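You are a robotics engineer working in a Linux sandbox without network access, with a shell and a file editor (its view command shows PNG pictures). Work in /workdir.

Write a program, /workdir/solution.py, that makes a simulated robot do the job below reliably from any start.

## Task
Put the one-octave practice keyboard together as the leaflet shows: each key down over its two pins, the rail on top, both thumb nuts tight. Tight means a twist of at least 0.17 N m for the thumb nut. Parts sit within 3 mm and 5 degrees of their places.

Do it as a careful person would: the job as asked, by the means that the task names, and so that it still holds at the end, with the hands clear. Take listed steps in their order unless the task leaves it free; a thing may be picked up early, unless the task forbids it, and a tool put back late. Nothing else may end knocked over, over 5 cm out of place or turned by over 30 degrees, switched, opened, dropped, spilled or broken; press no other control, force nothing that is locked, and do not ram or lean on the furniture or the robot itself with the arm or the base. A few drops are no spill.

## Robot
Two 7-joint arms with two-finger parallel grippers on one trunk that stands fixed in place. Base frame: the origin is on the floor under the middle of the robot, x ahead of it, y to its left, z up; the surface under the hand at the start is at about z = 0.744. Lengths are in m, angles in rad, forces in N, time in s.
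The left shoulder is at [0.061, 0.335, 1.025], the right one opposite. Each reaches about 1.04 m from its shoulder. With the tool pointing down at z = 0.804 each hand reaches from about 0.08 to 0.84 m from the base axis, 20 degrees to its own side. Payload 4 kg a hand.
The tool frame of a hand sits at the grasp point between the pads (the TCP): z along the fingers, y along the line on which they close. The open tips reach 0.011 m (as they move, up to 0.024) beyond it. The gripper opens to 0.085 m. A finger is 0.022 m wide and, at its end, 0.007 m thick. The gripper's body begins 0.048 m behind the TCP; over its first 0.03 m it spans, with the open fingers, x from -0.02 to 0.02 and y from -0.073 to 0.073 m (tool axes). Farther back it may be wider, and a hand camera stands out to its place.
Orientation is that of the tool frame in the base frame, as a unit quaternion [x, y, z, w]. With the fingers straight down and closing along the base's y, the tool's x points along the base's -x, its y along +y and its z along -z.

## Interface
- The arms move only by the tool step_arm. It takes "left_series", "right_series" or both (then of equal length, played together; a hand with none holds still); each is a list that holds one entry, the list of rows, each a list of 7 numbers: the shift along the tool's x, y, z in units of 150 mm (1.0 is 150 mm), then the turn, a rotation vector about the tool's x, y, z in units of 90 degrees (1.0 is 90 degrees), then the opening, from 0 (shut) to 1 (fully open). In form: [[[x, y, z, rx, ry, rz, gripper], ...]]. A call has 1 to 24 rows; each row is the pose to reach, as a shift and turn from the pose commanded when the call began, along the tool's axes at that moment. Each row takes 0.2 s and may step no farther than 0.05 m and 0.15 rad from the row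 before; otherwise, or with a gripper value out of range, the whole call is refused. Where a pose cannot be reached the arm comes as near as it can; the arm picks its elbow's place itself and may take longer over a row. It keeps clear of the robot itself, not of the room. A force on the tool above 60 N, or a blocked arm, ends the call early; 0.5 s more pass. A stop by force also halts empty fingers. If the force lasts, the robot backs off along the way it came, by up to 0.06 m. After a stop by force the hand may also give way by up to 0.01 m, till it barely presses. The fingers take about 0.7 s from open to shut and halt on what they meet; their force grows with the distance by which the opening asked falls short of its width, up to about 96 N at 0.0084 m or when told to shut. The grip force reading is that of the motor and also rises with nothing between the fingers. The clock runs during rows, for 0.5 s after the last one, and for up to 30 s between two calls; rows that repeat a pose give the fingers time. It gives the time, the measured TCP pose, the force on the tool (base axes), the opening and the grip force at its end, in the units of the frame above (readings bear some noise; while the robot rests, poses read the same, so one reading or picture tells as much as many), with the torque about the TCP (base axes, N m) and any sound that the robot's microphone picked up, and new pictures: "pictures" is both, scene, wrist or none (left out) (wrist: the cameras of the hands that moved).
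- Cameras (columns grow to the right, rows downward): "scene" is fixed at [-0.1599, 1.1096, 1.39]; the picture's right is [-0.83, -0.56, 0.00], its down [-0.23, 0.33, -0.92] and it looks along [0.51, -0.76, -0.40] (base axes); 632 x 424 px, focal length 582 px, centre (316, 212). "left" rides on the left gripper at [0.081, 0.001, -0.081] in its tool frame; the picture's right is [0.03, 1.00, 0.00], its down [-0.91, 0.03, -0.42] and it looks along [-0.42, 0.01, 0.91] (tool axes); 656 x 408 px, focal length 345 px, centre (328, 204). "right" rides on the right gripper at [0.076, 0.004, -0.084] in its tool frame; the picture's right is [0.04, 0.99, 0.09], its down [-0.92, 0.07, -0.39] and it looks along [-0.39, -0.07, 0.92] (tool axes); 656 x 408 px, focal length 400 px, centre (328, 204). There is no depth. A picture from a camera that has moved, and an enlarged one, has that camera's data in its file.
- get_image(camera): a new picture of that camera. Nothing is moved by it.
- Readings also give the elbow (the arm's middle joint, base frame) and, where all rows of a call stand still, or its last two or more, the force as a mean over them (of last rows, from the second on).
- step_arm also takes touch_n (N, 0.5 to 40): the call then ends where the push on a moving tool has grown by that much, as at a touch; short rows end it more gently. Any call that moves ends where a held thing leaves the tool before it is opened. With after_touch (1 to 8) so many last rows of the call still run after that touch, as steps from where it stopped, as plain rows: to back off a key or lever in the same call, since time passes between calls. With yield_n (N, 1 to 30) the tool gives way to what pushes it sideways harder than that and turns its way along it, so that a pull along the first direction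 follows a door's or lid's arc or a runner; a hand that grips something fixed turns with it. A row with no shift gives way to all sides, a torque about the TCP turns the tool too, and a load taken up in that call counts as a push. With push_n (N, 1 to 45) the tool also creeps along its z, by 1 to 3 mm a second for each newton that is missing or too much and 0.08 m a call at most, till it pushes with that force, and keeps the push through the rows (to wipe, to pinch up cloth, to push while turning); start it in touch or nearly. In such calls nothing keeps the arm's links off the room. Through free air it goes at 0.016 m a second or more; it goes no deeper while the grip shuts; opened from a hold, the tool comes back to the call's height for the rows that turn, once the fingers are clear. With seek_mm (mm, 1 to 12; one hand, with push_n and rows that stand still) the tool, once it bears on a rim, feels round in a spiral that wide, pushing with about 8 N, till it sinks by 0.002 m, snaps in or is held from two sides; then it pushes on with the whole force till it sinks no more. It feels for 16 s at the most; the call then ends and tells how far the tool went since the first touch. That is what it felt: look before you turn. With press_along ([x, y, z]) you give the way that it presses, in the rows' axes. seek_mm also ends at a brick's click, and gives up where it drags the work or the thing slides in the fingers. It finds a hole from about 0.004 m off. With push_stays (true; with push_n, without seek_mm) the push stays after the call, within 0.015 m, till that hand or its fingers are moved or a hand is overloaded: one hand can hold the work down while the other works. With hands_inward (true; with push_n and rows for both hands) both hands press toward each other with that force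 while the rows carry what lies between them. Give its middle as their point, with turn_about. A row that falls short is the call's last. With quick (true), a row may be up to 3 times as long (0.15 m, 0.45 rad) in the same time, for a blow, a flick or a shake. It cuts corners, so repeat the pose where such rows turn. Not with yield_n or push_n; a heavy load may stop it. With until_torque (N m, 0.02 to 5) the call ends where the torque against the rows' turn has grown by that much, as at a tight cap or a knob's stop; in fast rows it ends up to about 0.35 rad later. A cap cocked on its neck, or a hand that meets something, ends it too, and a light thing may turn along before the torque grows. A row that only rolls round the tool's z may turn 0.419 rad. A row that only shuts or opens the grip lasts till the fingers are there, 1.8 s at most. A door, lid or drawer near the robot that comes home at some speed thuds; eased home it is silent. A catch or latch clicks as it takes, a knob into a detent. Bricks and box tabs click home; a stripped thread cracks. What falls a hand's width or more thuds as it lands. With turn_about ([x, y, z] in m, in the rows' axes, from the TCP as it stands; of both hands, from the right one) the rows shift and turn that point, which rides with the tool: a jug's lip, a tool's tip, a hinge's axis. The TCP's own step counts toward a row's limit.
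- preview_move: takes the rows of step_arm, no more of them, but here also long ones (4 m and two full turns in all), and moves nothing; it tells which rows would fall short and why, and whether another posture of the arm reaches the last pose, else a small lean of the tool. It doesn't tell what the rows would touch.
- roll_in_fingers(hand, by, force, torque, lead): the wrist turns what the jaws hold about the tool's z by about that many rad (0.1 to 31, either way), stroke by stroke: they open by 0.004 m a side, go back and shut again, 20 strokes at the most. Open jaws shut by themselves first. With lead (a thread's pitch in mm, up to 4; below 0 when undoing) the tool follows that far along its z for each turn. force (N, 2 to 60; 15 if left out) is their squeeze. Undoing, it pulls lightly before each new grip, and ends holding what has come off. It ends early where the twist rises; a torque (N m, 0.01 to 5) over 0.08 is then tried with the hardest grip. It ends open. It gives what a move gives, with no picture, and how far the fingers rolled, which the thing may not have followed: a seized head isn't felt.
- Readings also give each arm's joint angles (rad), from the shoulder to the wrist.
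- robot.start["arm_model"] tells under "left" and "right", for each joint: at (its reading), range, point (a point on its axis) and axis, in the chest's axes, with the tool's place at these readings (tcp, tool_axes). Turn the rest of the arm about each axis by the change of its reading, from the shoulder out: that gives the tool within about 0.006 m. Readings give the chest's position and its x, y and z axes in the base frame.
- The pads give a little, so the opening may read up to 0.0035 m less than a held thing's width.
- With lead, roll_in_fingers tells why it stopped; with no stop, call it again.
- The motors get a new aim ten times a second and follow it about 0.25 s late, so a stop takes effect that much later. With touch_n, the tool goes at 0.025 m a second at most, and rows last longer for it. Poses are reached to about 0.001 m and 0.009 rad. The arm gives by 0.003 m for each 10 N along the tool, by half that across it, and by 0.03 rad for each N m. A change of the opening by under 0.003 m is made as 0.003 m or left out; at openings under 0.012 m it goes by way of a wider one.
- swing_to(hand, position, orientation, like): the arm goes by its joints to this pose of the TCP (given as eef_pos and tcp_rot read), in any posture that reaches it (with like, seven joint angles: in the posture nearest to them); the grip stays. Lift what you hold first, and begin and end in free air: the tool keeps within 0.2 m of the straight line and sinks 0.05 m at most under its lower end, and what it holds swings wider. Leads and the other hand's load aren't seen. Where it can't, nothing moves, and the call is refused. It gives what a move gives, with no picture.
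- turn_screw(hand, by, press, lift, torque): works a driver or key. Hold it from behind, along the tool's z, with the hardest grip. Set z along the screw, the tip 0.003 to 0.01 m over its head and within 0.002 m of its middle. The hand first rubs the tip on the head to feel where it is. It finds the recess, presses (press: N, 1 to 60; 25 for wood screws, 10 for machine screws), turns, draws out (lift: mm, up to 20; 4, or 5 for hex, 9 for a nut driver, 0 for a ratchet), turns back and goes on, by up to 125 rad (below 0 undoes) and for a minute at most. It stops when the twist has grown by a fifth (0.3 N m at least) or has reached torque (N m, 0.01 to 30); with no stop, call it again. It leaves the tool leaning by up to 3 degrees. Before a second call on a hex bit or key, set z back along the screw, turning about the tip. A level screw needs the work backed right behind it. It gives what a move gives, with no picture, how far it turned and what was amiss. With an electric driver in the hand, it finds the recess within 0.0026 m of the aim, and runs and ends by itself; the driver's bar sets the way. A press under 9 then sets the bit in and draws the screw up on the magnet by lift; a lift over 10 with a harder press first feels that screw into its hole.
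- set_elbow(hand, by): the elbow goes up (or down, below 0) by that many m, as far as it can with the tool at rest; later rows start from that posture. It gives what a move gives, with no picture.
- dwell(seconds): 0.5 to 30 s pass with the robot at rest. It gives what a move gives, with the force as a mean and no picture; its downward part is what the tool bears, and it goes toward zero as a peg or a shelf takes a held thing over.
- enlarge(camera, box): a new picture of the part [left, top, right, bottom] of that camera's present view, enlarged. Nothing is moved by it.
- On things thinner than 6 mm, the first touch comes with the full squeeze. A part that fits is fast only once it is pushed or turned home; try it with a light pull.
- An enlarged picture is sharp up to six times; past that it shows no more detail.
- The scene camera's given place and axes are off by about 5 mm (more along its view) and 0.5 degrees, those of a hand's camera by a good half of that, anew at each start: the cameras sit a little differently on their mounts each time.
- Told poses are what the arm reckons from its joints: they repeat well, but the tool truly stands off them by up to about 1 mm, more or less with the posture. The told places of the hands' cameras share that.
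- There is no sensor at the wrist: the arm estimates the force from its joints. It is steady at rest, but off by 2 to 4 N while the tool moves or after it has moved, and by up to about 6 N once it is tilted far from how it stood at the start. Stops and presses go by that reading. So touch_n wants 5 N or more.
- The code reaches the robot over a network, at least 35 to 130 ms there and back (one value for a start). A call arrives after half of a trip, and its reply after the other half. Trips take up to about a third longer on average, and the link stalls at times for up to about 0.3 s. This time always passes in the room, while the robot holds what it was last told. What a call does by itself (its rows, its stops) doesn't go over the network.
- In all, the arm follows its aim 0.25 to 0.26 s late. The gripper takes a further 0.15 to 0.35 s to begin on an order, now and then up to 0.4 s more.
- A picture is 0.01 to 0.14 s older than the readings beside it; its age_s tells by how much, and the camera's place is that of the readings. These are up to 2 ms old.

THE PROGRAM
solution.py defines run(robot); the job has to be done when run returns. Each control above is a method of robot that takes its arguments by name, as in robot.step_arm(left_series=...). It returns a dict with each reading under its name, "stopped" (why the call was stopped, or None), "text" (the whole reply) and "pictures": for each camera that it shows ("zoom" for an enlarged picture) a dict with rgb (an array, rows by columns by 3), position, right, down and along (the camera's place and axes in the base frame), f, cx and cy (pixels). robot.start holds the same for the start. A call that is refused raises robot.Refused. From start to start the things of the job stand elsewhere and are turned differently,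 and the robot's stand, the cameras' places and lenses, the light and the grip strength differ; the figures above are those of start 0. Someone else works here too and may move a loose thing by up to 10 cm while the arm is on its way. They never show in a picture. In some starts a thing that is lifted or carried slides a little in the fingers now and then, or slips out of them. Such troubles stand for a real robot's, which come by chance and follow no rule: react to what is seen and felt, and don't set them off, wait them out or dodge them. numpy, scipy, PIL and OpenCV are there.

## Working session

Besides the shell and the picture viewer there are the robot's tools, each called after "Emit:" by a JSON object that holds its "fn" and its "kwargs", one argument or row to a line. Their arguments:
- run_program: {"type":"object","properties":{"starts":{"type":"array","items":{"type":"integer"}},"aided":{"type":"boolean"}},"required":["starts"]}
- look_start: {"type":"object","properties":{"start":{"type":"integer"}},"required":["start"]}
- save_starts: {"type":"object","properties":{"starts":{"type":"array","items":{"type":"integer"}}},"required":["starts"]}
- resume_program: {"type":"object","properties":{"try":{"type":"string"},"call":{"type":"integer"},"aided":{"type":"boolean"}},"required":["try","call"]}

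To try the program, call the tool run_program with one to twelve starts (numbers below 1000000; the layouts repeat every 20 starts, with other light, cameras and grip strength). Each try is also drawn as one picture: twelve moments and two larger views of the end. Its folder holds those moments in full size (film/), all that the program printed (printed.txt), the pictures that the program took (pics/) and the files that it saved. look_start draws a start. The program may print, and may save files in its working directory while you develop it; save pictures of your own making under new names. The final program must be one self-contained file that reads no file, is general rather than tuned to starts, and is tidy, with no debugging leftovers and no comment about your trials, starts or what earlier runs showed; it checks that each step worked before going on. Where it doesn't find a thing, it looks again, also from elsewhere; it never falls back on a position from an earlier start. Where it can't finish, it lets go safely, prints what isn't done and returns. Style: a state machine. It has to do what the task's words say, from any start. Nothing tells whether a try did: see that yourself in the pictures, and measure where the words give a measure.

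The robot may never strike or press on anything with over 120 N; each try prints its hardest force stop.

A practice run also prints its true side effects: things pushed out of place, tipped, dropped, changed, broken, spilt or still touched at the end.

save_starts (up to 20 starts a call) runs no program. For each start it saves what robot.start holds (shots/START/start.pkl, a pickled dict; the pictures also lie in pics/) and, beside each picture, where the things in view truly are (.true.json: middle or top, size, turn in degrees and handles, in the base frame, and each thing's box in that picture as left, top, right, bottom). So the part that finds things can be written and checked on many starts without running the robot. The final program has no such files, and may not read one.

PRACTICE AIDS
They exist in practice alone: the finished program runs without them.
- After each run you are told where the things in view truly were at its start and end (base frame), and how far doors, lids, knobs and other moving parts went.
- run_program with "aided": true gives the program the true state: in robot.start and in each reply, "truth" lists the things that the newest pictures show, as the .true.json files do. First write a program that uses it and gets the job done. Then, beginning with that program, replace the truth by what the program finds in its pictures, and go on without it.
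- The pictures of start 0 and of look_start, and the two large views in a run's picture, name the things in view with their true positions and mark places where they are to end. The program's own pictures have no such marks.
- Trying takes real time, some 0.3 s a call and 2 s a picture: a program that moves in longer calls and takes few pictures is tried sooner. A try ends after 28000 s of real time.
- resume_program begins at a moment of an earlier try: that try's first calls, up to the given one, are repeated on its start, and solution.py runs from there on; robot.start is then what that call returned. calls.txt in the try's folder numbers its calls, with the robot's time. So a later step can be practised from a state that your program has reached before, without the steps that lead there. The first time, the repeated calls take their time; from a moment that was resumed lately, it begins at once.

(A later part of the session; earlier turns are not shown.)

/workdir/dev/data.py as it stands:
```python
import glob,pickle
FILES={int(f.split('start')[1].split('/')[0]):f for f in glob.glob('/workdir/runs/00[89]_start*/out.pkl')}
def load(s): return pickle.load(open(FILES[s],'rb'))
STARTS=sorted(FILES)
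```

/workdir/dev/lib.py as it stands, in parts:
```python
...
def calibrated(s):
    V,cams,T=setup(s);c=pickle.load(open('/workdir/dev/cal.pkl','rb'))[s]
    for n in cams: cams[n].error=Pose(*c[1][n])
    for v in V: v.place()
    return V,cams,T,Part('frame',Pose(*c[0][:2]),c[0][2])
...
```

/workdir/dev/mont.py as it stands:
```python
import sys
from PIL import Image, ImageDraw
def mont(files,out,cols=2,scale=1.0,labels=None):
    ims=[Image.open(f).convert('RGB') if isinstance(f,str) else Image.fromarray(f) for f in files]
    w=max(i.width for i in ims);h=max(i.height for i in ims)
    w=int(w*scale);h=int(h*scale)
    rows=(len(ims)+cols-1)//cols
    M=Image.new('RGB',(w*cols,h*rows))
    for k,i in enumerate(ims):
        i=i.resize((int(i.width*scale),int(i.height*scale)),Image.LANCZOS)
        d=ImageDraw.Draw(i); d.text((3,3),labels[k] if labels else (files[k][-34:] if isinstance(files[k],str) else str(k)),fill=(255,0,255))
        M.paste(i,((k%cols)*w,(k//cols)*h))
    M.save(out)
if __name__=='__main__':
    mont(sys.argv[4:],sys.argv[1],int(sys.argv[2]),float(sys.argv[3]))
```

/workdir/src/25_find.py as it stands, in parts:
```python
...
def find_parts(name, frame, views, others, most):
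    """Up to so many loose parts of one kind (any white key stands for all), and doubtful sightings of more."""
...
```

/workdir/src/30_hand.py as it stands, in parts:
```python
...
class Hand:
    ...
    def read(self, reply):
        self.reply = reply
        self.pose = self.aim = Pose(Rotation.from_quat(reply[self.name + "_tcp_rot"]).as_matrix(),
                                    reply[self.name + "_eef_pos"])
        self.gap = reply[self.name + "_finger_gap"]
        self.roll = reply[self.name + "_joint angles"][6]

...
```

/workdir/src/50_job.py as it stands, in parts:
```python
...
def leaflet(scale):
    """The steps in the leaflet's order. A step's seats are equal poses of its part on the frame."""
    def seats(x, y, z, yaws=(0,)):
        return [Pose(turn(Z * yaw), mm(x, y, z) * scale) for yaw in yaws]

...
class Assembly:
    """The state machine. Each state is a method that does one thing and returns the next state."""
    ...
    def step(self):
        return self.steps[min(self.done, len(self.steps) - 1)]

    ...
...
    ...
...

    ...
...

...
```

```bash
        start, end = self.raised(hand.aim, load), self.raised(goal, load)
        sweeps = len(load) > 0 and start.R[:, 0] @ end.R[:, 0] < 0.7
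        detour = []
        for pose in (start, end):
            x, _, z = self.frame.pose.inv()(pose.p)
            too_far = x + 0.04 if sweeps else x - 0.05
            if too_far > 0.02 and z < 0.27:
                detour.append(pose.shifted(-self.frame.pose.R[:, 0] * too_far))
        hand.go(start, stride=0.015)
        hand.go(*detour, end)

    def park(self, hand):
        if np.linalg.norm(hand.pose.p - hand.home.p) > 0.02:
            self.travel(hand, hand.home)

    def look(self, hand, target, distance=0.37, yaw=0.0, pitch=-0.3):
        """A view of the target, with the camera at that yaw from the frame's; none if it is out of reach."""
        pose = hand.viewpoint(target, distance, heading(self.frame.pose.R[:, 0]) + yaw, pitch)
        if pose is None:
            return []
        self.park(self.other(hand))
        self.travel(hand, hand.aim)
        hand.opening = WIDEST
        self.travel(hand, pose)
        return [hand.snap()]

    def track_frame(self, views, others=()):
        """Measures the frame's place anew, and tells whether the views show it."""
        for spread in (0, 3, 15, 15, 40, 40, 40, 60, 60, 60):
            frame = self.frame
            if spread:
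                frame, _ = search(frame, views, (spread, spread, 0, 0, 0, 4 * spread), others, rounds=10)
            guess = Pose(turn(Z * heading(frame.pose.R[:, 0])), [*frame.pose.p[:2], self.level])
            frame = fit(frame, views, (2, 1.5, 1, 0.7, 0.5), (3, 3, 1, 1.5, 1.5, 20), others, guess)
            if support(frame, views, others) > 0.6:
                self.frame = frame
                return True
        return False

    def in_seat(self, part, step):
        limits = mm(2.5, 2.5, 7.5) if step.name == "nut" else mm(2.5, 1.7, 2.0)
        return any((misfit(part, self.frame.pose @ seat) < limits).all() for seat in step.seats)

    def missing(self):
        return Counter(step.name for step in self.steps[self.done:]) - Counter(part.name for part in self.loose)

    def scan(self, place):
        """Looks at a place from three sides and renews what is known to lie there; gives doubtful sightings."""
        x, y, _ = self.frame.pose.inv()(place) / MM
        hand = self.hands[int(place[1] < 0.03)]
        views = sum((self.look(hand, self.frame.point(x + dx, y + dy * hand.side, 25))
                     for dx, dy in ((-45, -88), (70, 0), (-45, 88))), [])
        if not views:
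            return []
        if abs(y) < 250:
            self.track_frame(views, self.loose)
        known, self.loose = self.loose, []
        for part in known:
            in_sight = max(view.shows(part.skin[::25], [self.frame]).mean() for view in views) > 0.7
            refitted = fit(part, views, (1, 1, 1), (1, 1, 1, 10, 10, 10), [self.frame])
            if not in_sight or quality(refitted, views, [self.frame]) > 0.55:
                self.loose.append(part)
        hints = []
        for names in (list(STICKER_HUE), ["black"], ["rail"], ["nut"]):
            wanted = sum(self.missing()[name] for name in names)
            if wanted:
                sure, doubtful = find_parts("D" if "D" in names else names[0], self.frame, views, self.loose, wanted + 1)
                for part in sure:
                    namesakes = [thing for thing in self.loose if thing.name == part.name]
                    if not self.missing()[part.name] and namesakes:
                        self.loose.remove(min(namesakes, key=lambda thing: np.linalg.norm(thing.pose.p - part.pose.p)))
                    self.loose.append(part)
                hints += doubtful[:1]
        return hints

    # States

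    def calibrate(self):
        """Finds the frame, and views it from all round with each hand to calibrate the cameras."""
        for hand in self.hands:
            hand.camera.error = Pose()
            hand.go(Pose(hand.aim.R, [*hand.aim.p[:2], hand.home.p[2]]), hand.home)
        hand = self.hands[0]
        for x, y in ((0.5, 0.07), (0.62, 0.1), (0.4, 0.1), (0.5, 0.28), (0.45, -0.12)):
            hand.go(hand.viewpoint(np.array([x, y, ROUGH_TABLE + 0.025]), 0.42, 0))
            view = hand.snap()
            self.frame = find_frame(view, ROUGH_TABLE)
            if support(self.frame, [view]) > 0.6:
                break
        else:
            raise Setback("the frame is not in sight")
        views, sightings = [view], [self.frame]
        for hand in self.hands:
            middle = self.frame.point(-20, 0, 25)
            away = heading(middle - hand.shoulder) - heading(self.frame.pose.R[:, 0])
            for distance, yaw, pitch in ((0.32, -2 * hand.side, 0.35), (0.27, 0, -0.2), (0.32, 2 * hand.side, 0.35)):
                for view in self.look(hand, middle, distance, away + yaw, pitch):
                    seen = max((sight_frame(self.frame, view) for _ in range(2)), key=lambda seen: support(seen, [view]))
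                    if support(seen, [view]) > 0.55:
                        views.append(view)
                        sightings.append(seen)
        self.frame = calibrate(views, sightings)
        if len(views) < 6 or min(support(self.frame, [view]) for view in views) < 0.5:
            raise Setback("the views of the frame do not agree")
        self.level, self.steps = self.frame.pose.p[2], leaflet(self.frame.scale)
        return State.SURVEY

    def survey(self):
        """Looks round, first where the part was last, then ever farther off, until all parts are known."""
        places = [self.frame.point(x, y, 0) for x, y in (
            (-20, 200), (-20, 430), (-20, -200), (-20, -430), (-20, 0), (220, -400), (220, 400),
            (0, -640), (0, 640), (-170, -300), (-170, 300), (-170, 0), (130, 0), (240, -620), (240, 620))]
        if self.last_seen is not None:
            places.insert(0, self.last_seen)
        hints, followed = [], 0
        for count in itertools.count():
            hints = [part for part in hints if self.missing()[part.name]]
            if not self.missing() or not places:
                break
            if hints and followed < 4 and (count >= 4 or self.last_seen is not None):
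                places.insert(0, hints.pop(0).skin.mean(0))
                followed += 1
            hints += self.scan(places.pop(0))
        self.last_seen = None
        return State.CHOOSE

    def choose(self):
        """Decides which part to take for this step, with which hand and how."""
        step, variety = self.step, 0.5 * max(0, self.setbacks - 1)
        parts = [part for part in self.loose if part.name == step.name]
        if not parts:
            self.setbacks += 3
            raise Setback("the part is not to be found")
        for part in parts:
            if self.in_seat(part, step):
                self.loose.remove(part)
                return self.seated()
        on_frame = [part for part in parts if box_distance(
            self.frame.pose.inv()(part.skin) * [1, 1, 0], self.frame.shape.boxes[:1]).min() <= 0]
        choices = [(part, [thing for thing in self.loose if thing is not part]) for part in on_frame or parts]
        plans = [plan_direct(part, step.seats, self.hands, self.frame, others, variety) for part, others in choices]
        self.next_plan = self.rest = None
        if any(plans):
            self.plan = min(filter(None, plans), key=lambda plan: plan.cost - 40 * plan.part.pose.p[2])
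            return State.TAKE
        for part, others in choices:
            grips = nut_grips(part, np.arange(-20, 21) * 0.15) if part.name == "nut" else bar_grips(part, range(4), -0.062)
            for plan in itertools.islice(ways_to_take(part, grips, self.hands, [self.frame] + others, variety), 150):
                if part.name == "nut":
                    self.rest = plan_tip_over(plan, self.frame, others)
                else:
                    self.next_plan = plan_hand_over(plan, self.other(plan.hand), step.seats, self.frame)
                if self.rest or self.next_plan:
                    self.plan = plan
                    return State.TAKE
        self.loose.remove(parts[0])
        self.last_seen = parts[0].pose.p
        raise Setback("there is no way to grip the part")

    def close_in(self, plan, others):
        """From a little way off, looks whether the part is where expected, then moves in and grips it."""
        hand, part = plan.hand, plan.part
        view = hand.snap()
        tilt = 1 if part.name == "nut" else 20
        near, _ = search(part, [view], (1.5, 1.5, 1, 0, 0, 5), others, rounds=3)
        part = max((fit(start, [view], (2, 2, 1.5, 1, 1, 0.7), (2, 2, 1, tilt, tilt, 20), others, part.pose)
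                    for start in (part, near)), key=lambda part: support(part, [view], others))
        if support(part, [view], others) < 0.6:
            raise Setback("the part is no longer where it was")
        tool = part.pose @ plan.taking
        hand.feel(tool @ Pose(p=-Z * 0.022))
        if hand.feel(tool) > 0.0035:
            raise Setback("the fingers met something on their way to the part")
        if not hand.squeeze(plan.grip.width):
            hand.set_fingers(plan.opening)
            raise Setback("the fingers did not close on the part")

    def take(self):
        plan, hand = self.plan, self.plan.hand
        self.park(self.other(hand))
        self.loose.remove(plan.part)
        self.last_seen = plan.part.pose.p
        hover = plan.part.pose @ plan.taking @ Pose(p=-Z * 0.04)
        hand.opening = plan.opening
        self.travel(hand, hover)
        hand.feel(hover)
        self.close_in(plan, [self.frame] + self.loose)
        self.travel(hand, hand.aim, self.load())
        return State.HAND_OVER if self.next_plan else State.SET_DOWN if self.rest else State.SEAT

    def load(self):
        return self.plan.part.at(self.plan.grip.tool.inv()).skin

    def hand_over(self):
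        """Passes the part to the other hand, which takes it by its top."""
        giving, taking = self.plan, self.next_plan
        self.travel(giving.hand, taking.part.pose @ giving.grip.tool, self.load())
        self.measure_grip(giving.hand.snap())
        taking = taking._replace(part=taking.part.at(giving.hand.pose @ self.plan.grip.tool.inv()))
        hover = taking.part.pose @ taking.taking @ Pose(p=-Z * 0.04)
        taking.hand.opening = taking.opening
        self.travel(taking.hand, hover @ Pose(p=-Z * 0.12))
        try:
            taking.hand.go(hover, stride=0.015)
            self.close_in(taking, [])
        except Setback:
            taking.hand.move(hover @ Pose(p=-Z * 0.12), stride=0.015)
            raise
        self.plan, self.next_plan = taking, None
        giving.hand.set_fingers(giving.grip.width + 0.016)
        giving.hand.go(giving.hand.aim @ Pose(p=-Z * 0.14), stride=0.015)
        self.park(giving.hand)
        return State.SEAT

    def set_down(self):
        """Lowers the part until it touches, at its place of rest if it has one, and lets go."""
        hand, grip = self.plan.hand, self.plan.grip
        rest, self.rest = self.rest, None
        if rest is not None:
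            self.travel(hand, rest @ grip.tool, self.load())
        hand.feel(hand.aim.shifted(Z * (self.level - 0.003 - hand.aim(self.load())[:, 2].min())), force=6)
        hand.set_fingers(grip.width + 0.008)
        self.last_seen = hand.pose.p
        hand.go(hand.aim @ Pose(p=-Z * 0.03), stride=0.01)
        return State.RECOVER

    def measure_grip(self, view):
        """Measures how the part lies in the fingers, where it may have slid, and gives it."""
        expected = self.plan.part.at(view.tool @ self.plan.grip.tool.inv())
        jaws = np.abs(self.plan.grip.tool.R[:, 1])
        fits = []
        for slide in (0, 2, 5, 5, 10, 10):
            part = expected
            if slide:
                part, _ = search(part, [view], np.r_[slide * (1.05 - jaws), slide * 25 * (jaws + 0.05)], rounds=7)
            part = fit(part, [view], (1.5, 1.5, 1, 1, 0.7, 0.5), (2, 2, 2, 15, 15, 15))
            fits.append((support(part, [view]) - 0.02 * (slide > 0), part))
            value, part = max(fits, key=lambda entry: entry[0])
            if value > 0.78 and slide:
                break
        if value < 0.55:
            raise Setback("the part does not show in the fingers")
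        self.plan = self.plan._replace(grip=self.plan.grip._replace(tool=part.pose.inv() @ view.tool))
        return part

    def seated_tool(self):
        return self.frame.pose @ self.plan.seat @ self.plan.grip.tool

    def seat(self):
        """Lines the part up above its pins or studs, lowers it over them and lets go."""
        hand, step = self.plan.hand, self.step
        rise = step.guide_top * MM * self.frame.scale - self.plan.seat.p[2]
        self.travel(hand, self.seated_tool(), self.load())
        for attempt in range(10):
            view = hand.snap()
            part = self.measure_grip(view)
            if not self.track_frame([view], [part]):
                raise Setback("the frame is not where it was")
            above = self.seated_tool().shifted(Z * (rise + 0.005))
            if np.linalg.norm(above.p - hand.aim.p) > 0.002:
                hand.go(Pose(above.R, [*above.p[:2], max(above.p[2], hand.aim.p[2])]))
                if hand.feel(above) > 0.003:
                    raise Setback("something is in the way above the frame")
                continue
            hand.go(above)
            if self.lower(rise):
                hand.set_fingers(self.plan.grip.width + 0.005)
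                self.last_seen = hand.pose.p
                hand.go(hand.aim.shifted(Z * 0.06), stride=0.012)
                return State.CHECK
            hand.go(Pose(hand.aim.R, [*hand.aim.p[:2], above.p[2]]), stride=0.01)
        raise Setback("the part does not go down")

    def lower(self, rise):
        """Lowers the part as far as the fingers can go, and tells whether it went there."""
        hand, tool = self.plan.hand, self.seated_tool()
        up = release_height(tool, self.plan.grip.width, self.frame)
        if up is None:
            raise Setback("the fingers have no room at the seat")
        left = hand.feel(tool.shifted(Z * up), force=6 if self.step.name == "nut" else 9)
        if self.step.name in ("nut", "rail") and left > 0.002:
            down = (hand.aim.R.T @ -Z).tolist()
            hand.play([hand.aim] * 3, push_n=8, seek_mm=2.5, press_along=down)
            left = hand.pose.p[2] - tool.p[2] - up
        return left < 0.003

    def measure_seated(self, step, views, frame):
        """The part of that step as the views show it on its pins or studs, and the fit's support."""
        part = Part(step.name, frame.pose @ step.seats[0], frame.scale)
        lifted, _ = search(part, views, (0.5, 0.3, 6, 0, 0 if step.name == "nut" else 30, 0), [frame], rounds=5)
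        fits = [fit(start, views, (1.5, 1, 1, 0.7), (1, 0.7, 3, 10, 10, 5), [frame]) for start in (part, lifted)]
        return max(((part, support(part, views, [frame]) - 0.03 * k) for k, part in enumerate(fits)), key=lambda e: e[1])

    def check(self):
        """Looks whether the part sits in its place."""
        view = self.plan.hand.snap()
        self.track_frame([view], [Part(self.step.name, self.frame.pose @ self.plan.seat, self.frame.scale)])
        part, value = self.measure_seated(self.step, [view], self.frame)
        if value > 0.55 and self.in_seat(part, self.step):
            return self.seated()
        if value > 0.55 and self.setbacks < 2 and self.step.name != "nut":
            self.setbacks += 1
            return State.PRESS
        raise Setback("the part does not show in its place")

    def press(self):
        """Presses a part that has stuck on its pins down with the shut fingers."""
        hand = self.plan.hand
        hand.set_fingers(0)
        hand.feel(self.seated_tool().shifted(Z * 0.005))
        hand.go(hand.aim.shifted(Z * 0.06), stride=0.012)
        hand.set_fingers(0.02)
        return State.CHECK

    def seated(self):
        return State.TIGHTEN if self.step.name == "nut" else self.step_done(self.step.seats[0])

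    def step_done(self, seat):
        shape = self.frame.shape.joined(SHAPES[self.step.name], Pose(seat.R, seat.p / self.frame.scale))
        self.frame = Part("frame", self.frame.pose, self.frame.scale, shape)
        self.done, self.setbacks, self.last_seen = self.done + 1, 0, None
        return State.INSPECT if self.done == len(self.steps) else State.CHOOSE

    def tighten(self):
        """Takes the nut on its stud from straight above and turns it until the twist holds."""
        frame, stud = self.frame, self.step.seats[0]
        hand = min(self.hands, key=lambda hand: np.linalg.norm(frame.pose(stud.p) - hand.shoulder))
        width = 2 * NUT_RADIUS * MM * frame.scale
        grip = Pose(facing_down(0), Z * ((COLLAR + 2) * MM * frame.scale + fingertip(width)))
        home = Pose(p=[*stud.p[:2], (CHEEK_TOP + RAIL_TOP) * MM * frame.scale])
        self.park(self.other(hand))
        self.last_seen = frame.pose(stud.p)
        hand.opening = width + 0.011
        self.travel(hand, frame.pose @ stud @ grip)
        view = hand.snap()
        self.track_frame([view], [Part("nut", frame.pose @ stud, frame.scale)])
        nut, _ = self.measure_seated(self.step, [view], self.frame)
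        height = np.clip(nut.pose.p[2] - self.frame.pose.p[2], home.p[2], stud.p[2])
        tool = self.frame.pose @ Pose(p=[*stud.p[:2], height]) @ grip
        hand.go(tool.shifted(Z * 0.02))
        if hand.feel(tool) > 0.003:
            raise Setback("the fingers met something on their way to the nut")
        for _ in range(8):
            hand.read(self.robot.roll_in_fingers(hand=hand.name, by=14, force=20, torque=NUT_TORQUE, lead=NUT_PITCH))
            still_up = hand.pose.p[2] - (self.frame.pose @ home @ grip).p[2]
            twisted = "rose to the torque" in (hand.reply["stopped"] or "")
            if still_up < -0.004 or hand.gap < width or twisted and hand.reply["fingers rolled"] < 0.3:
                break
        hand.set_fingers(width + 0.011)
        hand.go(hand.aim.shifted(Z * 0.04), stride=0.012)
        view = hand.snap()
        self.track_frame([view], [Part("nut", self.frame.pose @ home, frame.scale)])
        nut, value = self.measure_seated(self.step._replace(seats=[home]), [view], self.frame)
        if not twisted or value < 0.5 or misfit(nut, self.frame.pose @ home).max() > 0.002:
            raise Setback("the nut is not tight on the rail")
        return self.step_done(home)

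    def inspect(self):
        for hand in self.hands:
            self.park(hand)
        return State.END

    def recover(self):
        """After a setback: sets down what is held, draws the hands back and starts the step afresh."""
        if self.level is None:
            return State.CALIBRATE if self.setbacks < 4 else State.END
        for hand in self.hands:
            if not hand.gripping and hand.pose.p[2] < self.level + 0.1:
                hand.move(hand.aim @ Pose(p=-Z * 0.03), stride=0.01)
        if self.plan and self.plan.hand.gripping:
            self.park(self.other(self.plan.hand))
            origin = self.plan.part
            lay_low = origin.skin[:, 2].min() < self.level + 0.02
            self.rest = origin.pose if lay_low and self.plan.hand.reaches(origin.pose @ self.plan.grip.tool) else None
            return State.SET_DOWN
        return State.SURVEY if self.setbacks <= SETBACKS_PER_STEP else State.INSPECT


EOF
python - <<'EOF'
s=open('/workdir/src/10_shapes.py').read()
s=s.replace("STUD_X, STUD_Y, STUD_TOP = -22.3, 90.8, 70.6","STUD_X, STUD_Y, STUD_TOP, THREAD_TOP = -22.3, 90.8, 70.6, 64.3")
open('/workdir/src/10_shapes.py','w').write(s)
s=open('/workdir/src/50_job.py').read()
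s=s.replace("CARRY_HEIGHT = 0.092","ROUGH_TABLE = 0.744\nCARRY_HEIGHT = 0.092")
s=s.replace('''            print(f"{self.step.title}, {state.name}: {setback}")
''','''            print(f"{self.step.title}, {state.name}: {setback}")
            if isinstance(setback, Slip):
                self.last_seen = self.plan.hand.pose.p
''')
open('/workdir/src/50_job.py','w').write(s)
s=open('/workdir/src/30_hand.py').read()
s=s.replace('''def facing_down(''','''class Slip(Setback):
    """The held part has left the fingers."""


def facing_down(''').replace('raise Setback("it slipped out','raise Slip("the part slipped out')
open('/workdir/src/30_hand.py','w').write(s)
EOF
cat > dev/final.py <<'EOF'
def run(robot):
    Assembly(robot).run()
EOF
cat > dev/debug.py <<'EOF'
import pickle,time,os,traceback
np.set_printoptions(precision=2,suppress=True,linewidth=200)
RESUME=None
HOOK=None
LOG=[];TXT=[];NOW=[0,0]
def note(*a): TXT.append('%4d %6.1f '%tuple(NOW)+' '.join(str(x) for x in a))
def mark(*P): LOG[-1]['parts']+=[(p.name,p.pose.R,p.pose.p,p.scale) for p in P]
def desc(p): return '%s(%.0f %.0f %.0f h%.0f t%.0f q%.2f)'%(p.name,*(p.pose.p*1000),np.degrees(heading(p.pose.R[:,0])),np.degrees(np.arccos(np.clip(p.pose.R[2,2],-1,1))),getattr(p,'value',0))
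class Spy:
    def __init__(s,r): s.r=r;s.start=r.start;s.Refused=r.Refused
    def __getattr__(s,n):
        def f(**k):
            r=getattr(s.r,n)(**k);NOW[0]+=1;NOW[1]=r.get('time_s',NOW[1])
            ex=[l for l in r['text'].split('\n') if not l.startswith(('left','right','chest','time','stop','truth','pic','the pic'))]
            if r['stopped'] or n!='step_arm' or (ex and not r['pictures']): note('   ',n,(r['stopped'] or '')[:110],ex,[r.get(h+'_eef_pos') for h in('left','right') if h+'_series' in k or k.get('hand')==h])
            return r
        return f
def wrapm(cls,name,after):
    old=getattr(cls,name)
    def f(s,*a,**k):
        b=dict(s.__dict__);r=old(s,*a,**k);after(s,r,b,*a,**k);return r
    setattr(cls,name,f)
STATE=['']
def _snap(s,v,b):
    p=s.reply['pictures'][s.name];LOG.append(dict(tag=STATE[0],hand=s.name,pic=p,gap=s.gap,parts=[],truth=s.reply.get('truth')));v.n=len(LOG)-1
wrapm(Hand,'snap',_snap)
wrapm(Hand,'play',lambda s,r,b,P,**k: r or s.reply['stopped'] or note('    SHORT',s.name,P[-1].p,s.pose.minus(P[-1])*1000,s.reply[s.name+'_joint angles']))
wrapm(Hand,'squeeze',lambda s,r,b,w: note('    squeeze pic',len(LOG)-1,'%.1f'%(w*1000),s.gap,s.reply[s.name+'_finger_force'],s.reply[s.name+'_contact_force']))
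wrapm(Assembly,'measure_grip',lambda s,r,b,v: (mark(r),note('    grip pic',v.n,s.plan.grip.tool.minus(b['plan'].grip.tool)*1000,'%.2f'%support(r,[v]))))
wrapm(Assembly,'track_frame',lambda s,r,b,V,o=(): (mark(s.frame),note('    frame pic',V[-1].n,r,s.frame.pose.minus(b['frame'].pose)*1000,'%.2f'%support(s.frame,V,o))))
wrapm(Assembly,'measure_seated',lambda s,r,b,st,V,f: (mark(r[0]),note('    seated pic',V[-1].n,st.name,misfit(r[0],f.pose@st.seats[0])*1000,(f.pose@st.seats[0]).inv()(r[0].pose.p)*1000,'%.2f'%r[1])))
wrapm(Assembly,'scan',lambda s,r,b,p,*a: (mark(*s.loose),note('    scan pic',len(LOG)-1,p,'new',*[desc(q) for q in s.loose if q not in b['loose']],'gone',*[desc(q) for q in b['loose'] if q not in s.loose],'hints',*[desc(q) for q in r])))
wrapm(Assembly,'lower',lambda s,r,b,*a: note('    lower',r,s.plan.hand.pose.minus(s.seated_tool())*1000,s.plan.hand.reply[s.plan.hand.name+'_contact_force']))
def _plan(p): return '%s %s cost %.2f x %.0f rot %s slant %.2f open %.1f'%(desc(p.part),p.hand.name,p.cost,p.grip.middle[0]*1000,Rotation.from_matrix(p.grip.tool.R@np.diag([1,-1,-1])).as_euler('XZY').round(2),np.linalg.norm(p.taking.minus(p.grip.tool)[3:]),p.opening*1000)
wrapm(Assembly,'choose',lambda s,r,b: r is State.TAKE and note('    plan',_plan(s.plan),'THEN '+_plan(s.next_plan) if s.next_plan else '','TIP' if s.rest else ''))
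def P2(p): return None if p is None else (p.R,p.p)
def freeze(a,state):
    pl=lambda p: p and (p.cost,(p.part.name,P2(p.part.pose)),a.hands.index(p.hand),(P2(p.grip.tool),p.grip.middle,p.grip.width),P2(p.taking),p.opening,P2(p.seat))
    return dict(state=state.name,frame=a.frame and (P2(a.frame.pose),a.frame.scale),level=a.level,done=a.done,setbacks=a.setbacks,loose=[(p.name,P2(p.pose)) for p in a.loose],plan=pl(a.plan),next_plan=pl(a.next_plan),rest=P2(a.rest),last_seen=a.last_seen,hands=[(P2(h.camera.mount),P2(h.camera.error),h.opening,h.gripping) for h in a.hands])
def thaw(a,d):
    Q=lambda p: p and Pose(*p);k=d['frame'][1];a.frame=Part('frame',Q(d['frame'][0]),k);a.steps=leaflet(k)
    for i in range(d['done']): a.step_done(a.step.seats[0].shifted(Z*(-.005 if a.step.name=='nut' else 0)))
    a.level,a.setbacks,a.last_seen,a.rest=d['level'],d['setbacks'],d['last_seen'],Q(d['rest']);a.loose=[Part(n,Q(p),k) for n,p in d['loose']]
    def pl(p):
        if not p:return None
        part=Part(p[1][0],Q(p[1][1]),k);part=([q for q in a.loose if np.allclose(q.pose.p,part.pose.p)]+[part])[0]
        return Plan(p[0],part,a.hands[p[2]],Grip(Q(p[3][0]),*p[3][1:]),Q(p[4]),p[5],Q(p[6]))
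    a.plan,a.next_plan=pl(d['plan']),pl(d['next_plan'])
    for h,(m,e,o,g) in zip(a.hands,d['hands']): h.camera.mount,h.camera.error,h.opening,h.gripping=Q(m),Q(e),o,g
    return State[d['state']]
def run(robot):
    snaps={}
    if RESUME:
        old=pickle.load(open('/workdir/runs/%s/out.pkl'%RESUME[0],'rb'));robot.start['pictures']=old['pictures'];NOW[0]=RESUME[1]
    a=Assembly(Spy(robot));state=thaw(a,old['snaps'][RESUME[1]]) if RESUME else State.CALIBRATE
    t0=time.time();c0=time.process_time()
    try:
        while state is not State.END:
            if HOOK: state=HOOK(a,state)
            if state is State.END: break
            STATE[0]=state.name+' '+a.step.title;note(STATE[0]);snaps.setdefault(NOW[0],freeze(a,state));n=a.setbacks
            state=a.advance(state)
            if a.setbacks>n: note('SETBACK')
        print('DONE',a.done,'pics',len(LOG),'real %.0f cpu %.0f'%(time.time()-t0,time.process_time()-c0))
    finally:
        open('log.txt','w').write('\n'.join(TXT)+'\n')
        for e in LOG: e['pic']=dict(e['pic'],rgb=cv2.imencode('.png',e['pic']['rgb'])[1])
        pickle.dump(dict(log=LOG,snaps=snaps,start={k:v for k,v in robot.start.items() if k!='pictures'},pictures=robot.start['pictures'],cams={h.name:[P2(h.camera.mount),P2(h.camera.error)] for h in a.hands}),open('out.pkl','wb'))
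EOF
sed -i "s/        v=View(e\['pic'\],cams/        if e['pic']['rgb'].ndim<3: e['pic']['rgb']=cv2.imdecode(e['pic']['rgb'],1)\n        v=View(e['pic'],cams/" dev/lib.py
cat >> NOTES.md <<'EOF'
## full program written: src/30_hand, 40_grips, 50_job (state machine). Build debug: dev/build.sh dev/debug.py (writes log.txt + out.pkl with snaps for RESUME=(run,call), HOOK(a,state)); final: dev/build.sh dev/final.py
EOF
df -h /workdir | tail -1; dev/build.sh dev/debug.py
```

```text
/dev/vda        252G  2.5G   79G   3% /
1480 solution.py
```

```bash
cd /workdir && cat > dev/t_plan.py <<'EOF'
exec(open('dev/lib.py').read())
exec(open('dev/debug.py').read())
import types
def one(s):
    V,cams,T,f=calibrated(s);txt='%d:'%s;L=[];t=time.time()
    for name,hand,most in(('D','left',7),('black','right',5),('rail','right',1),('nut','right',2)):
        W=[v for v in V if v.hand==hand and v.tag in('survey','extra','find')]
        L+=find_parts(name,f,W,L,most)[0]
    txt+=' find %.0fs'%(time.time()-t);t=time.time()
    a=Assembly(types.SimpleNamespace(start=load(s)['start']));a.frame=f;a.steps=leaflet(f.scale);a.loose=L;a.level=f.pose.p[2]
    for i in range(15):
        try:
            a.choose();p=a.plan;a.loose.remove(p.part)
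            if a.next_plan or p.cost>1.3: txt+='\n     '+a.step.title+TXT[-1][20:]
            elif p.cost>.3: txt+=' %s/%s %.1f'%(p.part.name,p.hand.name[0],p.cost)
        except Setback as e: txt+='\n     FAIL %s %s'%(a.step.title,e)
        a.step_done(a.step.seats[0])
    return txt+' plan %.0fs'%(time.time()-t)
from multiprocessing import Pool
with Pool(2) as p:
    for t in p.imap(one,[int(a) for a in sys.argv[1:]] or STARTS):print(t,flush=True)
EOF
time python dev/t_plan.py 2>&1 | grep -v -i gimbal | grep -v 'def _plan'
```

```text
0: find 5s plan 1s
1: find 5s plan 1s
2: find 13s
     FAIL black key left of B the part is not to be found plan 1s
3: find 5s plan 1s
4: find 5s plan 1s
5: find 7s
     black key left of B black(471 42 741 h26 t88 q0.80) left cost 1.19 x -16 rot [1.57 0.   0.  ] slant 0.00 open 21.6 THEN black(392 33 880 h150 t45 q0.00) right cost 3.29 x -94 rot [ 0.    0.   -0.45] slant 0.00 open 27.6  nut/r 0.4 plan 2s
6: find 5s
     left thumb nut nut(567 -332 746 h17 t92 q0.77) right cost 2.41 x 0 rot [-0.75  1.57  0.  ] slant 0.00 open 33.7   plan 1s
7: find 7s nut/r 0.4 plan 1s
8: find 6s plan 1s
9: find 5s black/r 0.4 black/r 0.4 nut/r 0.4 plan 1s
10: find 5s nut/r 0.4 plan 1s
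11: find 5s plan 1s
12: find 9s
     key C C(394 620 749 h-28 t88 q0.82) left cost 0.00 x -62 rot [1.57 0.   0.  ] slant 0.00 open 25.7 THEN C(355 55 885 h150 t45 q0.00) right cost 3.96 x -139 rot [ 0.    0.   -0.45] slant 0.00 open 36.9  plan 2s
13: find 7s
     key C C(524 579 756 h4 t89 q0.71) left cost 0.00 x -62 rot [1.57 0.   0.  ] slant 0.00 open 26.5 THEN C(352 57 893 h150 t45 q0.00) right cost 4.08 x -147 rot [ 0.    0.   -0.45] slant 0.00 open 38.0  black/r 0.4 nut/r 0.4 plan 2s
14: find 6s
     FAIL left thumb nut the part is not to be found plan 1s
15: find 5s black/l 0.5 black/r 0.9 black/r 0.4 black/r 0.4 nut/r 0.9 plan 2s
16: find 5s plan 1s
17: find 7s nut/r 0.4 plan 1s
18: find 5s plan 1s
19: find 5s plan 1s
40: find 6s
     black key left of B black(448 -137 758 h-29 t89 q0.82) left cost 0.00 x -62 rot [1.57 0.   0.  ] slant 0.00 open 37.6 THEN black(464 9 885 h180 t45 q0.00) right cost 1.12 x 109 rot [0. 0. 0.] slant 0.00 open 28.0  plan 2s
42: find 16s
     FAIL black key left of B the part is not to be found plan 1s
real	1m34.278s
user	2m43.016s
sys	0m5.882s
```

```bash
cd /workdir && wc -l src/*.py dev/*.py && cat dev/build.sh dev/debug.py dev/final.py
```

```text
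    81 src/00_head.py
   224 src/10_shapes.py
   241 src/20_view.py
   141 src/25_find.py
   130 src/30_hand.py
   138 src/40_grips.py
   457 src/50_job.py
    48 dev/ba0.py
    66 dev/base0.py
     4 dev/data.py
    68 dev/debug.py
    99 dev/exp1.py
    26 dev/exp2.py
     9 dev/exp3.py
     2 dev/final.py
   151 dev/fit0.py
    16 dev/geo0.py
    14 dev/lay.py
    51 dev/lib.py
    15 dev/mont.py
     6 dev/show.py
    41 dev/survey_run.py
    11 dev/t_cal.py
    20 dev/t_col.py
    21 dev/t_find.py
    42 dev/t_lab.py
    24 dev/t_mat.py
    21 dev/t_plan.py
    32 dev/t_w.py
     6 dev/t_x.py
  2205 total
#!/bin/sh
cd /workdir; cat src/*.py $@ > solution.py; python -m py_compile solution.py; wc -l solution.py
import pickle,time,os,traceback
np.set_printoptions(precision=2,suppress=True,linewidth=200)
RESUME=None
HOOK=None
LOG=[];TXT=[];NOW=[0,0]
def note(*a): TXT.append('%4d %6.1f '%tuple(NOW)+' '.join(str(x) for x in a))
def mark(*P): LOG[-1]['parts']+=[(p.name,p.pose.R,p.pose.p,p.scale) for p in P]
def desc(p): return '%s(%.0f %.0f %.0f h%.0f t%.0f q%.2f)'%(p.name,*(p.pose.p*1000),np.degrees(heading(p.pose.R[:,0])),np.degrees(np.arccos(np.clip(p.pose.R[2,2],-1,1))),getattr(p,'value',0))
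class Spy:
    def __init__(s,r): s.r=r;s.start=r.start;s.Refused=r.Refused
    def __getattr__(s,n):
        def f(**k):
            r=getattr(s.r,n)(**k);NOW[0]+=1;NOW[1]=r.get('time_s',NOW[1])
            ex=[l for l in r['text'].split('\n') if not l.startswith(('left','right','chest','time','stop','truth','pic','the pic'))]
            if r['stopped'] or n!='step_arm' or (ex and not r['pictures']): note('   ',n,(r['stopped'] or '')[:110],ex,[r.get(h+'_eef_pos') for h in('left','right') if h+'_series' in k or k.get('hand')==h])
            return r
        return f
def wrapm(cls,name,after):
    old=getattr(cls,name)
    def f(s,*a,**k):
        b=dict(s.__dict__);r=old(s,*a,**k);after(s,r,b,*a,**k);return r
    setattr(cls,name,f)
STATE=['']
def _snap(s,v,b):
    p=s.reply['pictures'][s.name];LOG.append(dict(tag=STATE[0],hand=s.name,pic=p,gap=s.gap,parts=[],truth=s.reply.get('truth')));v.n=len(LOG)-1
wrapm(Hand,'snap',_snap)
wrapm(Hand,'play',lambda s,r,b,P,**k: r or s.reply['stopped'] or note('    SHORT',s.name,P[-1].p,s.pose.minus(P[-1])*1000,s.reply[s.name+'_joint angles']))
wrapm(Hand,'squeeze',lambda s,r,b,w: note('    squeeze pic',len(LOG)-1,'%.1f'%(w*1000),s.gap,s.reply[s.name+'_finger_force'],s.reply[s.name+'_contact_force']))
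wrapm(Assembly,'measure_grip',lambda s,r,b,v: (mark(r),note('    grip pic',v.n,s.plan.grip.tool.minus(b['plan'].grip.tool)*1000,'%.2f'%support(r,[v]))))
wrapm(Assembly,'track_frame',lambda s,r,b,V,o=(): (mark(s.frame),note('    frame pic',V[-1].n,r,s.frame.pose.minus(b['frame'].pose)*1000,'%.2f'%support(s.frame,V,o))))
wrapm(Assembly,'measure_seated',lambda s,r,b,st,V,f: (mark(r[0]),note('    seated pic',V[-1].n,st.name,misfit(r[0],f.pose@st.seats[0])*1000,(f.pose@st.seats[0]).inv()(r[0].pose.p)*1000,'%.2f'%r[1])))
wrapm(Assembly,'scan',lambda s,r,b,p,*a: (mark(*s.loose),note('    scan pic',len(LOG)-1,p,'new',*[desc(q) for q in s.loose if q not in b['loose']],'gone',*[desc(q) for q in b['loose'] if q not in s.loose],'hints',*[desc(q) for q in r])))
wrapm(Assembly,'lower',lambda s,r,b,*a: note('    lower',r,s.plan.hand.pose.minus(s.seated_tool())*1000,s.plan.hand.reply[s.plan.hand.name+'_contact_force']))
def _plan(p): return '%s %s cost %.2f x %.0f rot %s slant %.2f open %.1f'%(desc(p.part),p.hand.name,p.cost,p.grip.middle[0]*1000,Rotation.from_matrix(p.grip.tool.R@np.diag([1,-1,-1])).as_euler('XZY').round(2),np.linalg.norm(p.taking.minus(p.grip.tool)[3:]),p.opening*1000)
wrapm(Assembly,'choose',lambda s,r,b: r is State.TAKE and note('    plan',_plan(s.plan),'THEN '+_plan(s.next_plan) if s.next_plan else '','TIP' if s.rest else ''))
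def P2(p): return None if p is None else (p.R,p.p)
def freeze(a,state):
    pl=lambda p: p and (p.cost,(p.part.name,P2(p.part.pose)),a.hands.index(p.hand),(P2(p.grip.tool),p.grip.middle,p.grip.width),P2(p.taking),p.opening,P2(p.seat))
    return dict(state=state.name,frame=a.frame and (P2(a.frame.pose),a.frame.scale),level=a.level,done=a.done,setbacks=a.setbacks,loose=[(p.name,P2(p.pose)) for p in a.loose],plan=pl(a.plan),next_plan=pl(a.next_plan),rest=P2(a.rest),last_seen=a.last_seen,hands=[(P2(h.camera.mount),P2(h.camera.error),h.opening,h.gripping) for h in a.hands])
def thaw(a,d):
    Q=lambda p: p and Pose(*p);k=d['frame'][1];a.frame=Part('frame',Q(d['frame'][0]),k);a.steps=leaflet(k)
    for i in range(d['done']): a.step_done(a.step.seats[0].shifted(Z*(-.005 if a.step.name=='nut' else 0)))
    a.level,a.setbacks,a.last_seen,a.rest=d['level'],d['setbacks'],d['last_seen'],Q(d['rest']);a.loose=[Part(n,Q(p),k) for n,p in d['loose']]
    def pl(p):
        if not p:return None
        part=Part(p[1][0],Q(p[1][1]),k);part=([q for q in a.loose if np.allclose(q.pose.p,part.pose.p)]+[part])[0]
        return Plan(p[0],part,a.hands[p[2]],Grip(Q(p[3][0]),*p[3][1:]),Q(p[4]),p[5],Q(p[6]))
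    a.plan,a.next_plan=pl(d['plan']),pl(d['next_plan'])
    for h,(m,e,o,g) in zip(a.hands,d['hands']): h.camera.mount,h.camera.error,h.opening,h.gripping=Q(m),Q(e),o,g
    return State[d['state']]
def run(robot):
    snaps={}
    if RESUME:
        old=pickle.load(open('/workdir/runs/%s/out.pkl'%RESUME[0],'rb'));robot.start['pictures']=old['pictures'];NOW[0]=RESUME[1]
    a=Assembly(Spy(robot));state=thaw(a,old['snaps'][RESUME[1]]) if RESUME else State.CALIBRATE
    t0=time.time();c0=time.process_time()
    try:
        while state is not State.END:
            if HOOK: state=HOOK(a,state)
            if state is State.END: break
            STATE[0]=state.name+' '+a.step.title;note(STATE[0]);snaps.setdefault(NOW[0],freeze(a,state));n=a.setbacks
            state=a.advance(state)
            if a.setbacks>n: note('SETBACK')
        print('DONE',a.done,'pics',len(LOG),'real %.0f cpu %.0f'%(time.time()-t0,time.process_time()-c0))
    finally:
        open('log.txt','w').write('\n'.join(TXT)+'\n')
        for e in LOG: e['pic']=dict(e['pic'],rgb=cv2.imencode('.png',e['pic']['rgb'])[1])
        pickle.dump(dict(log=LOG,snaps=snaps,start={k:v for k,v in robot.start.items() if k!='pictures'},pictures=robot.start['pictures'],cams={h.name:[P2(h.camera.mount),P2(h.camera.error)] for h in a.hands}),open('out.pkl','wb'))
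def run(robot):
    Assembly(robot).run()
```

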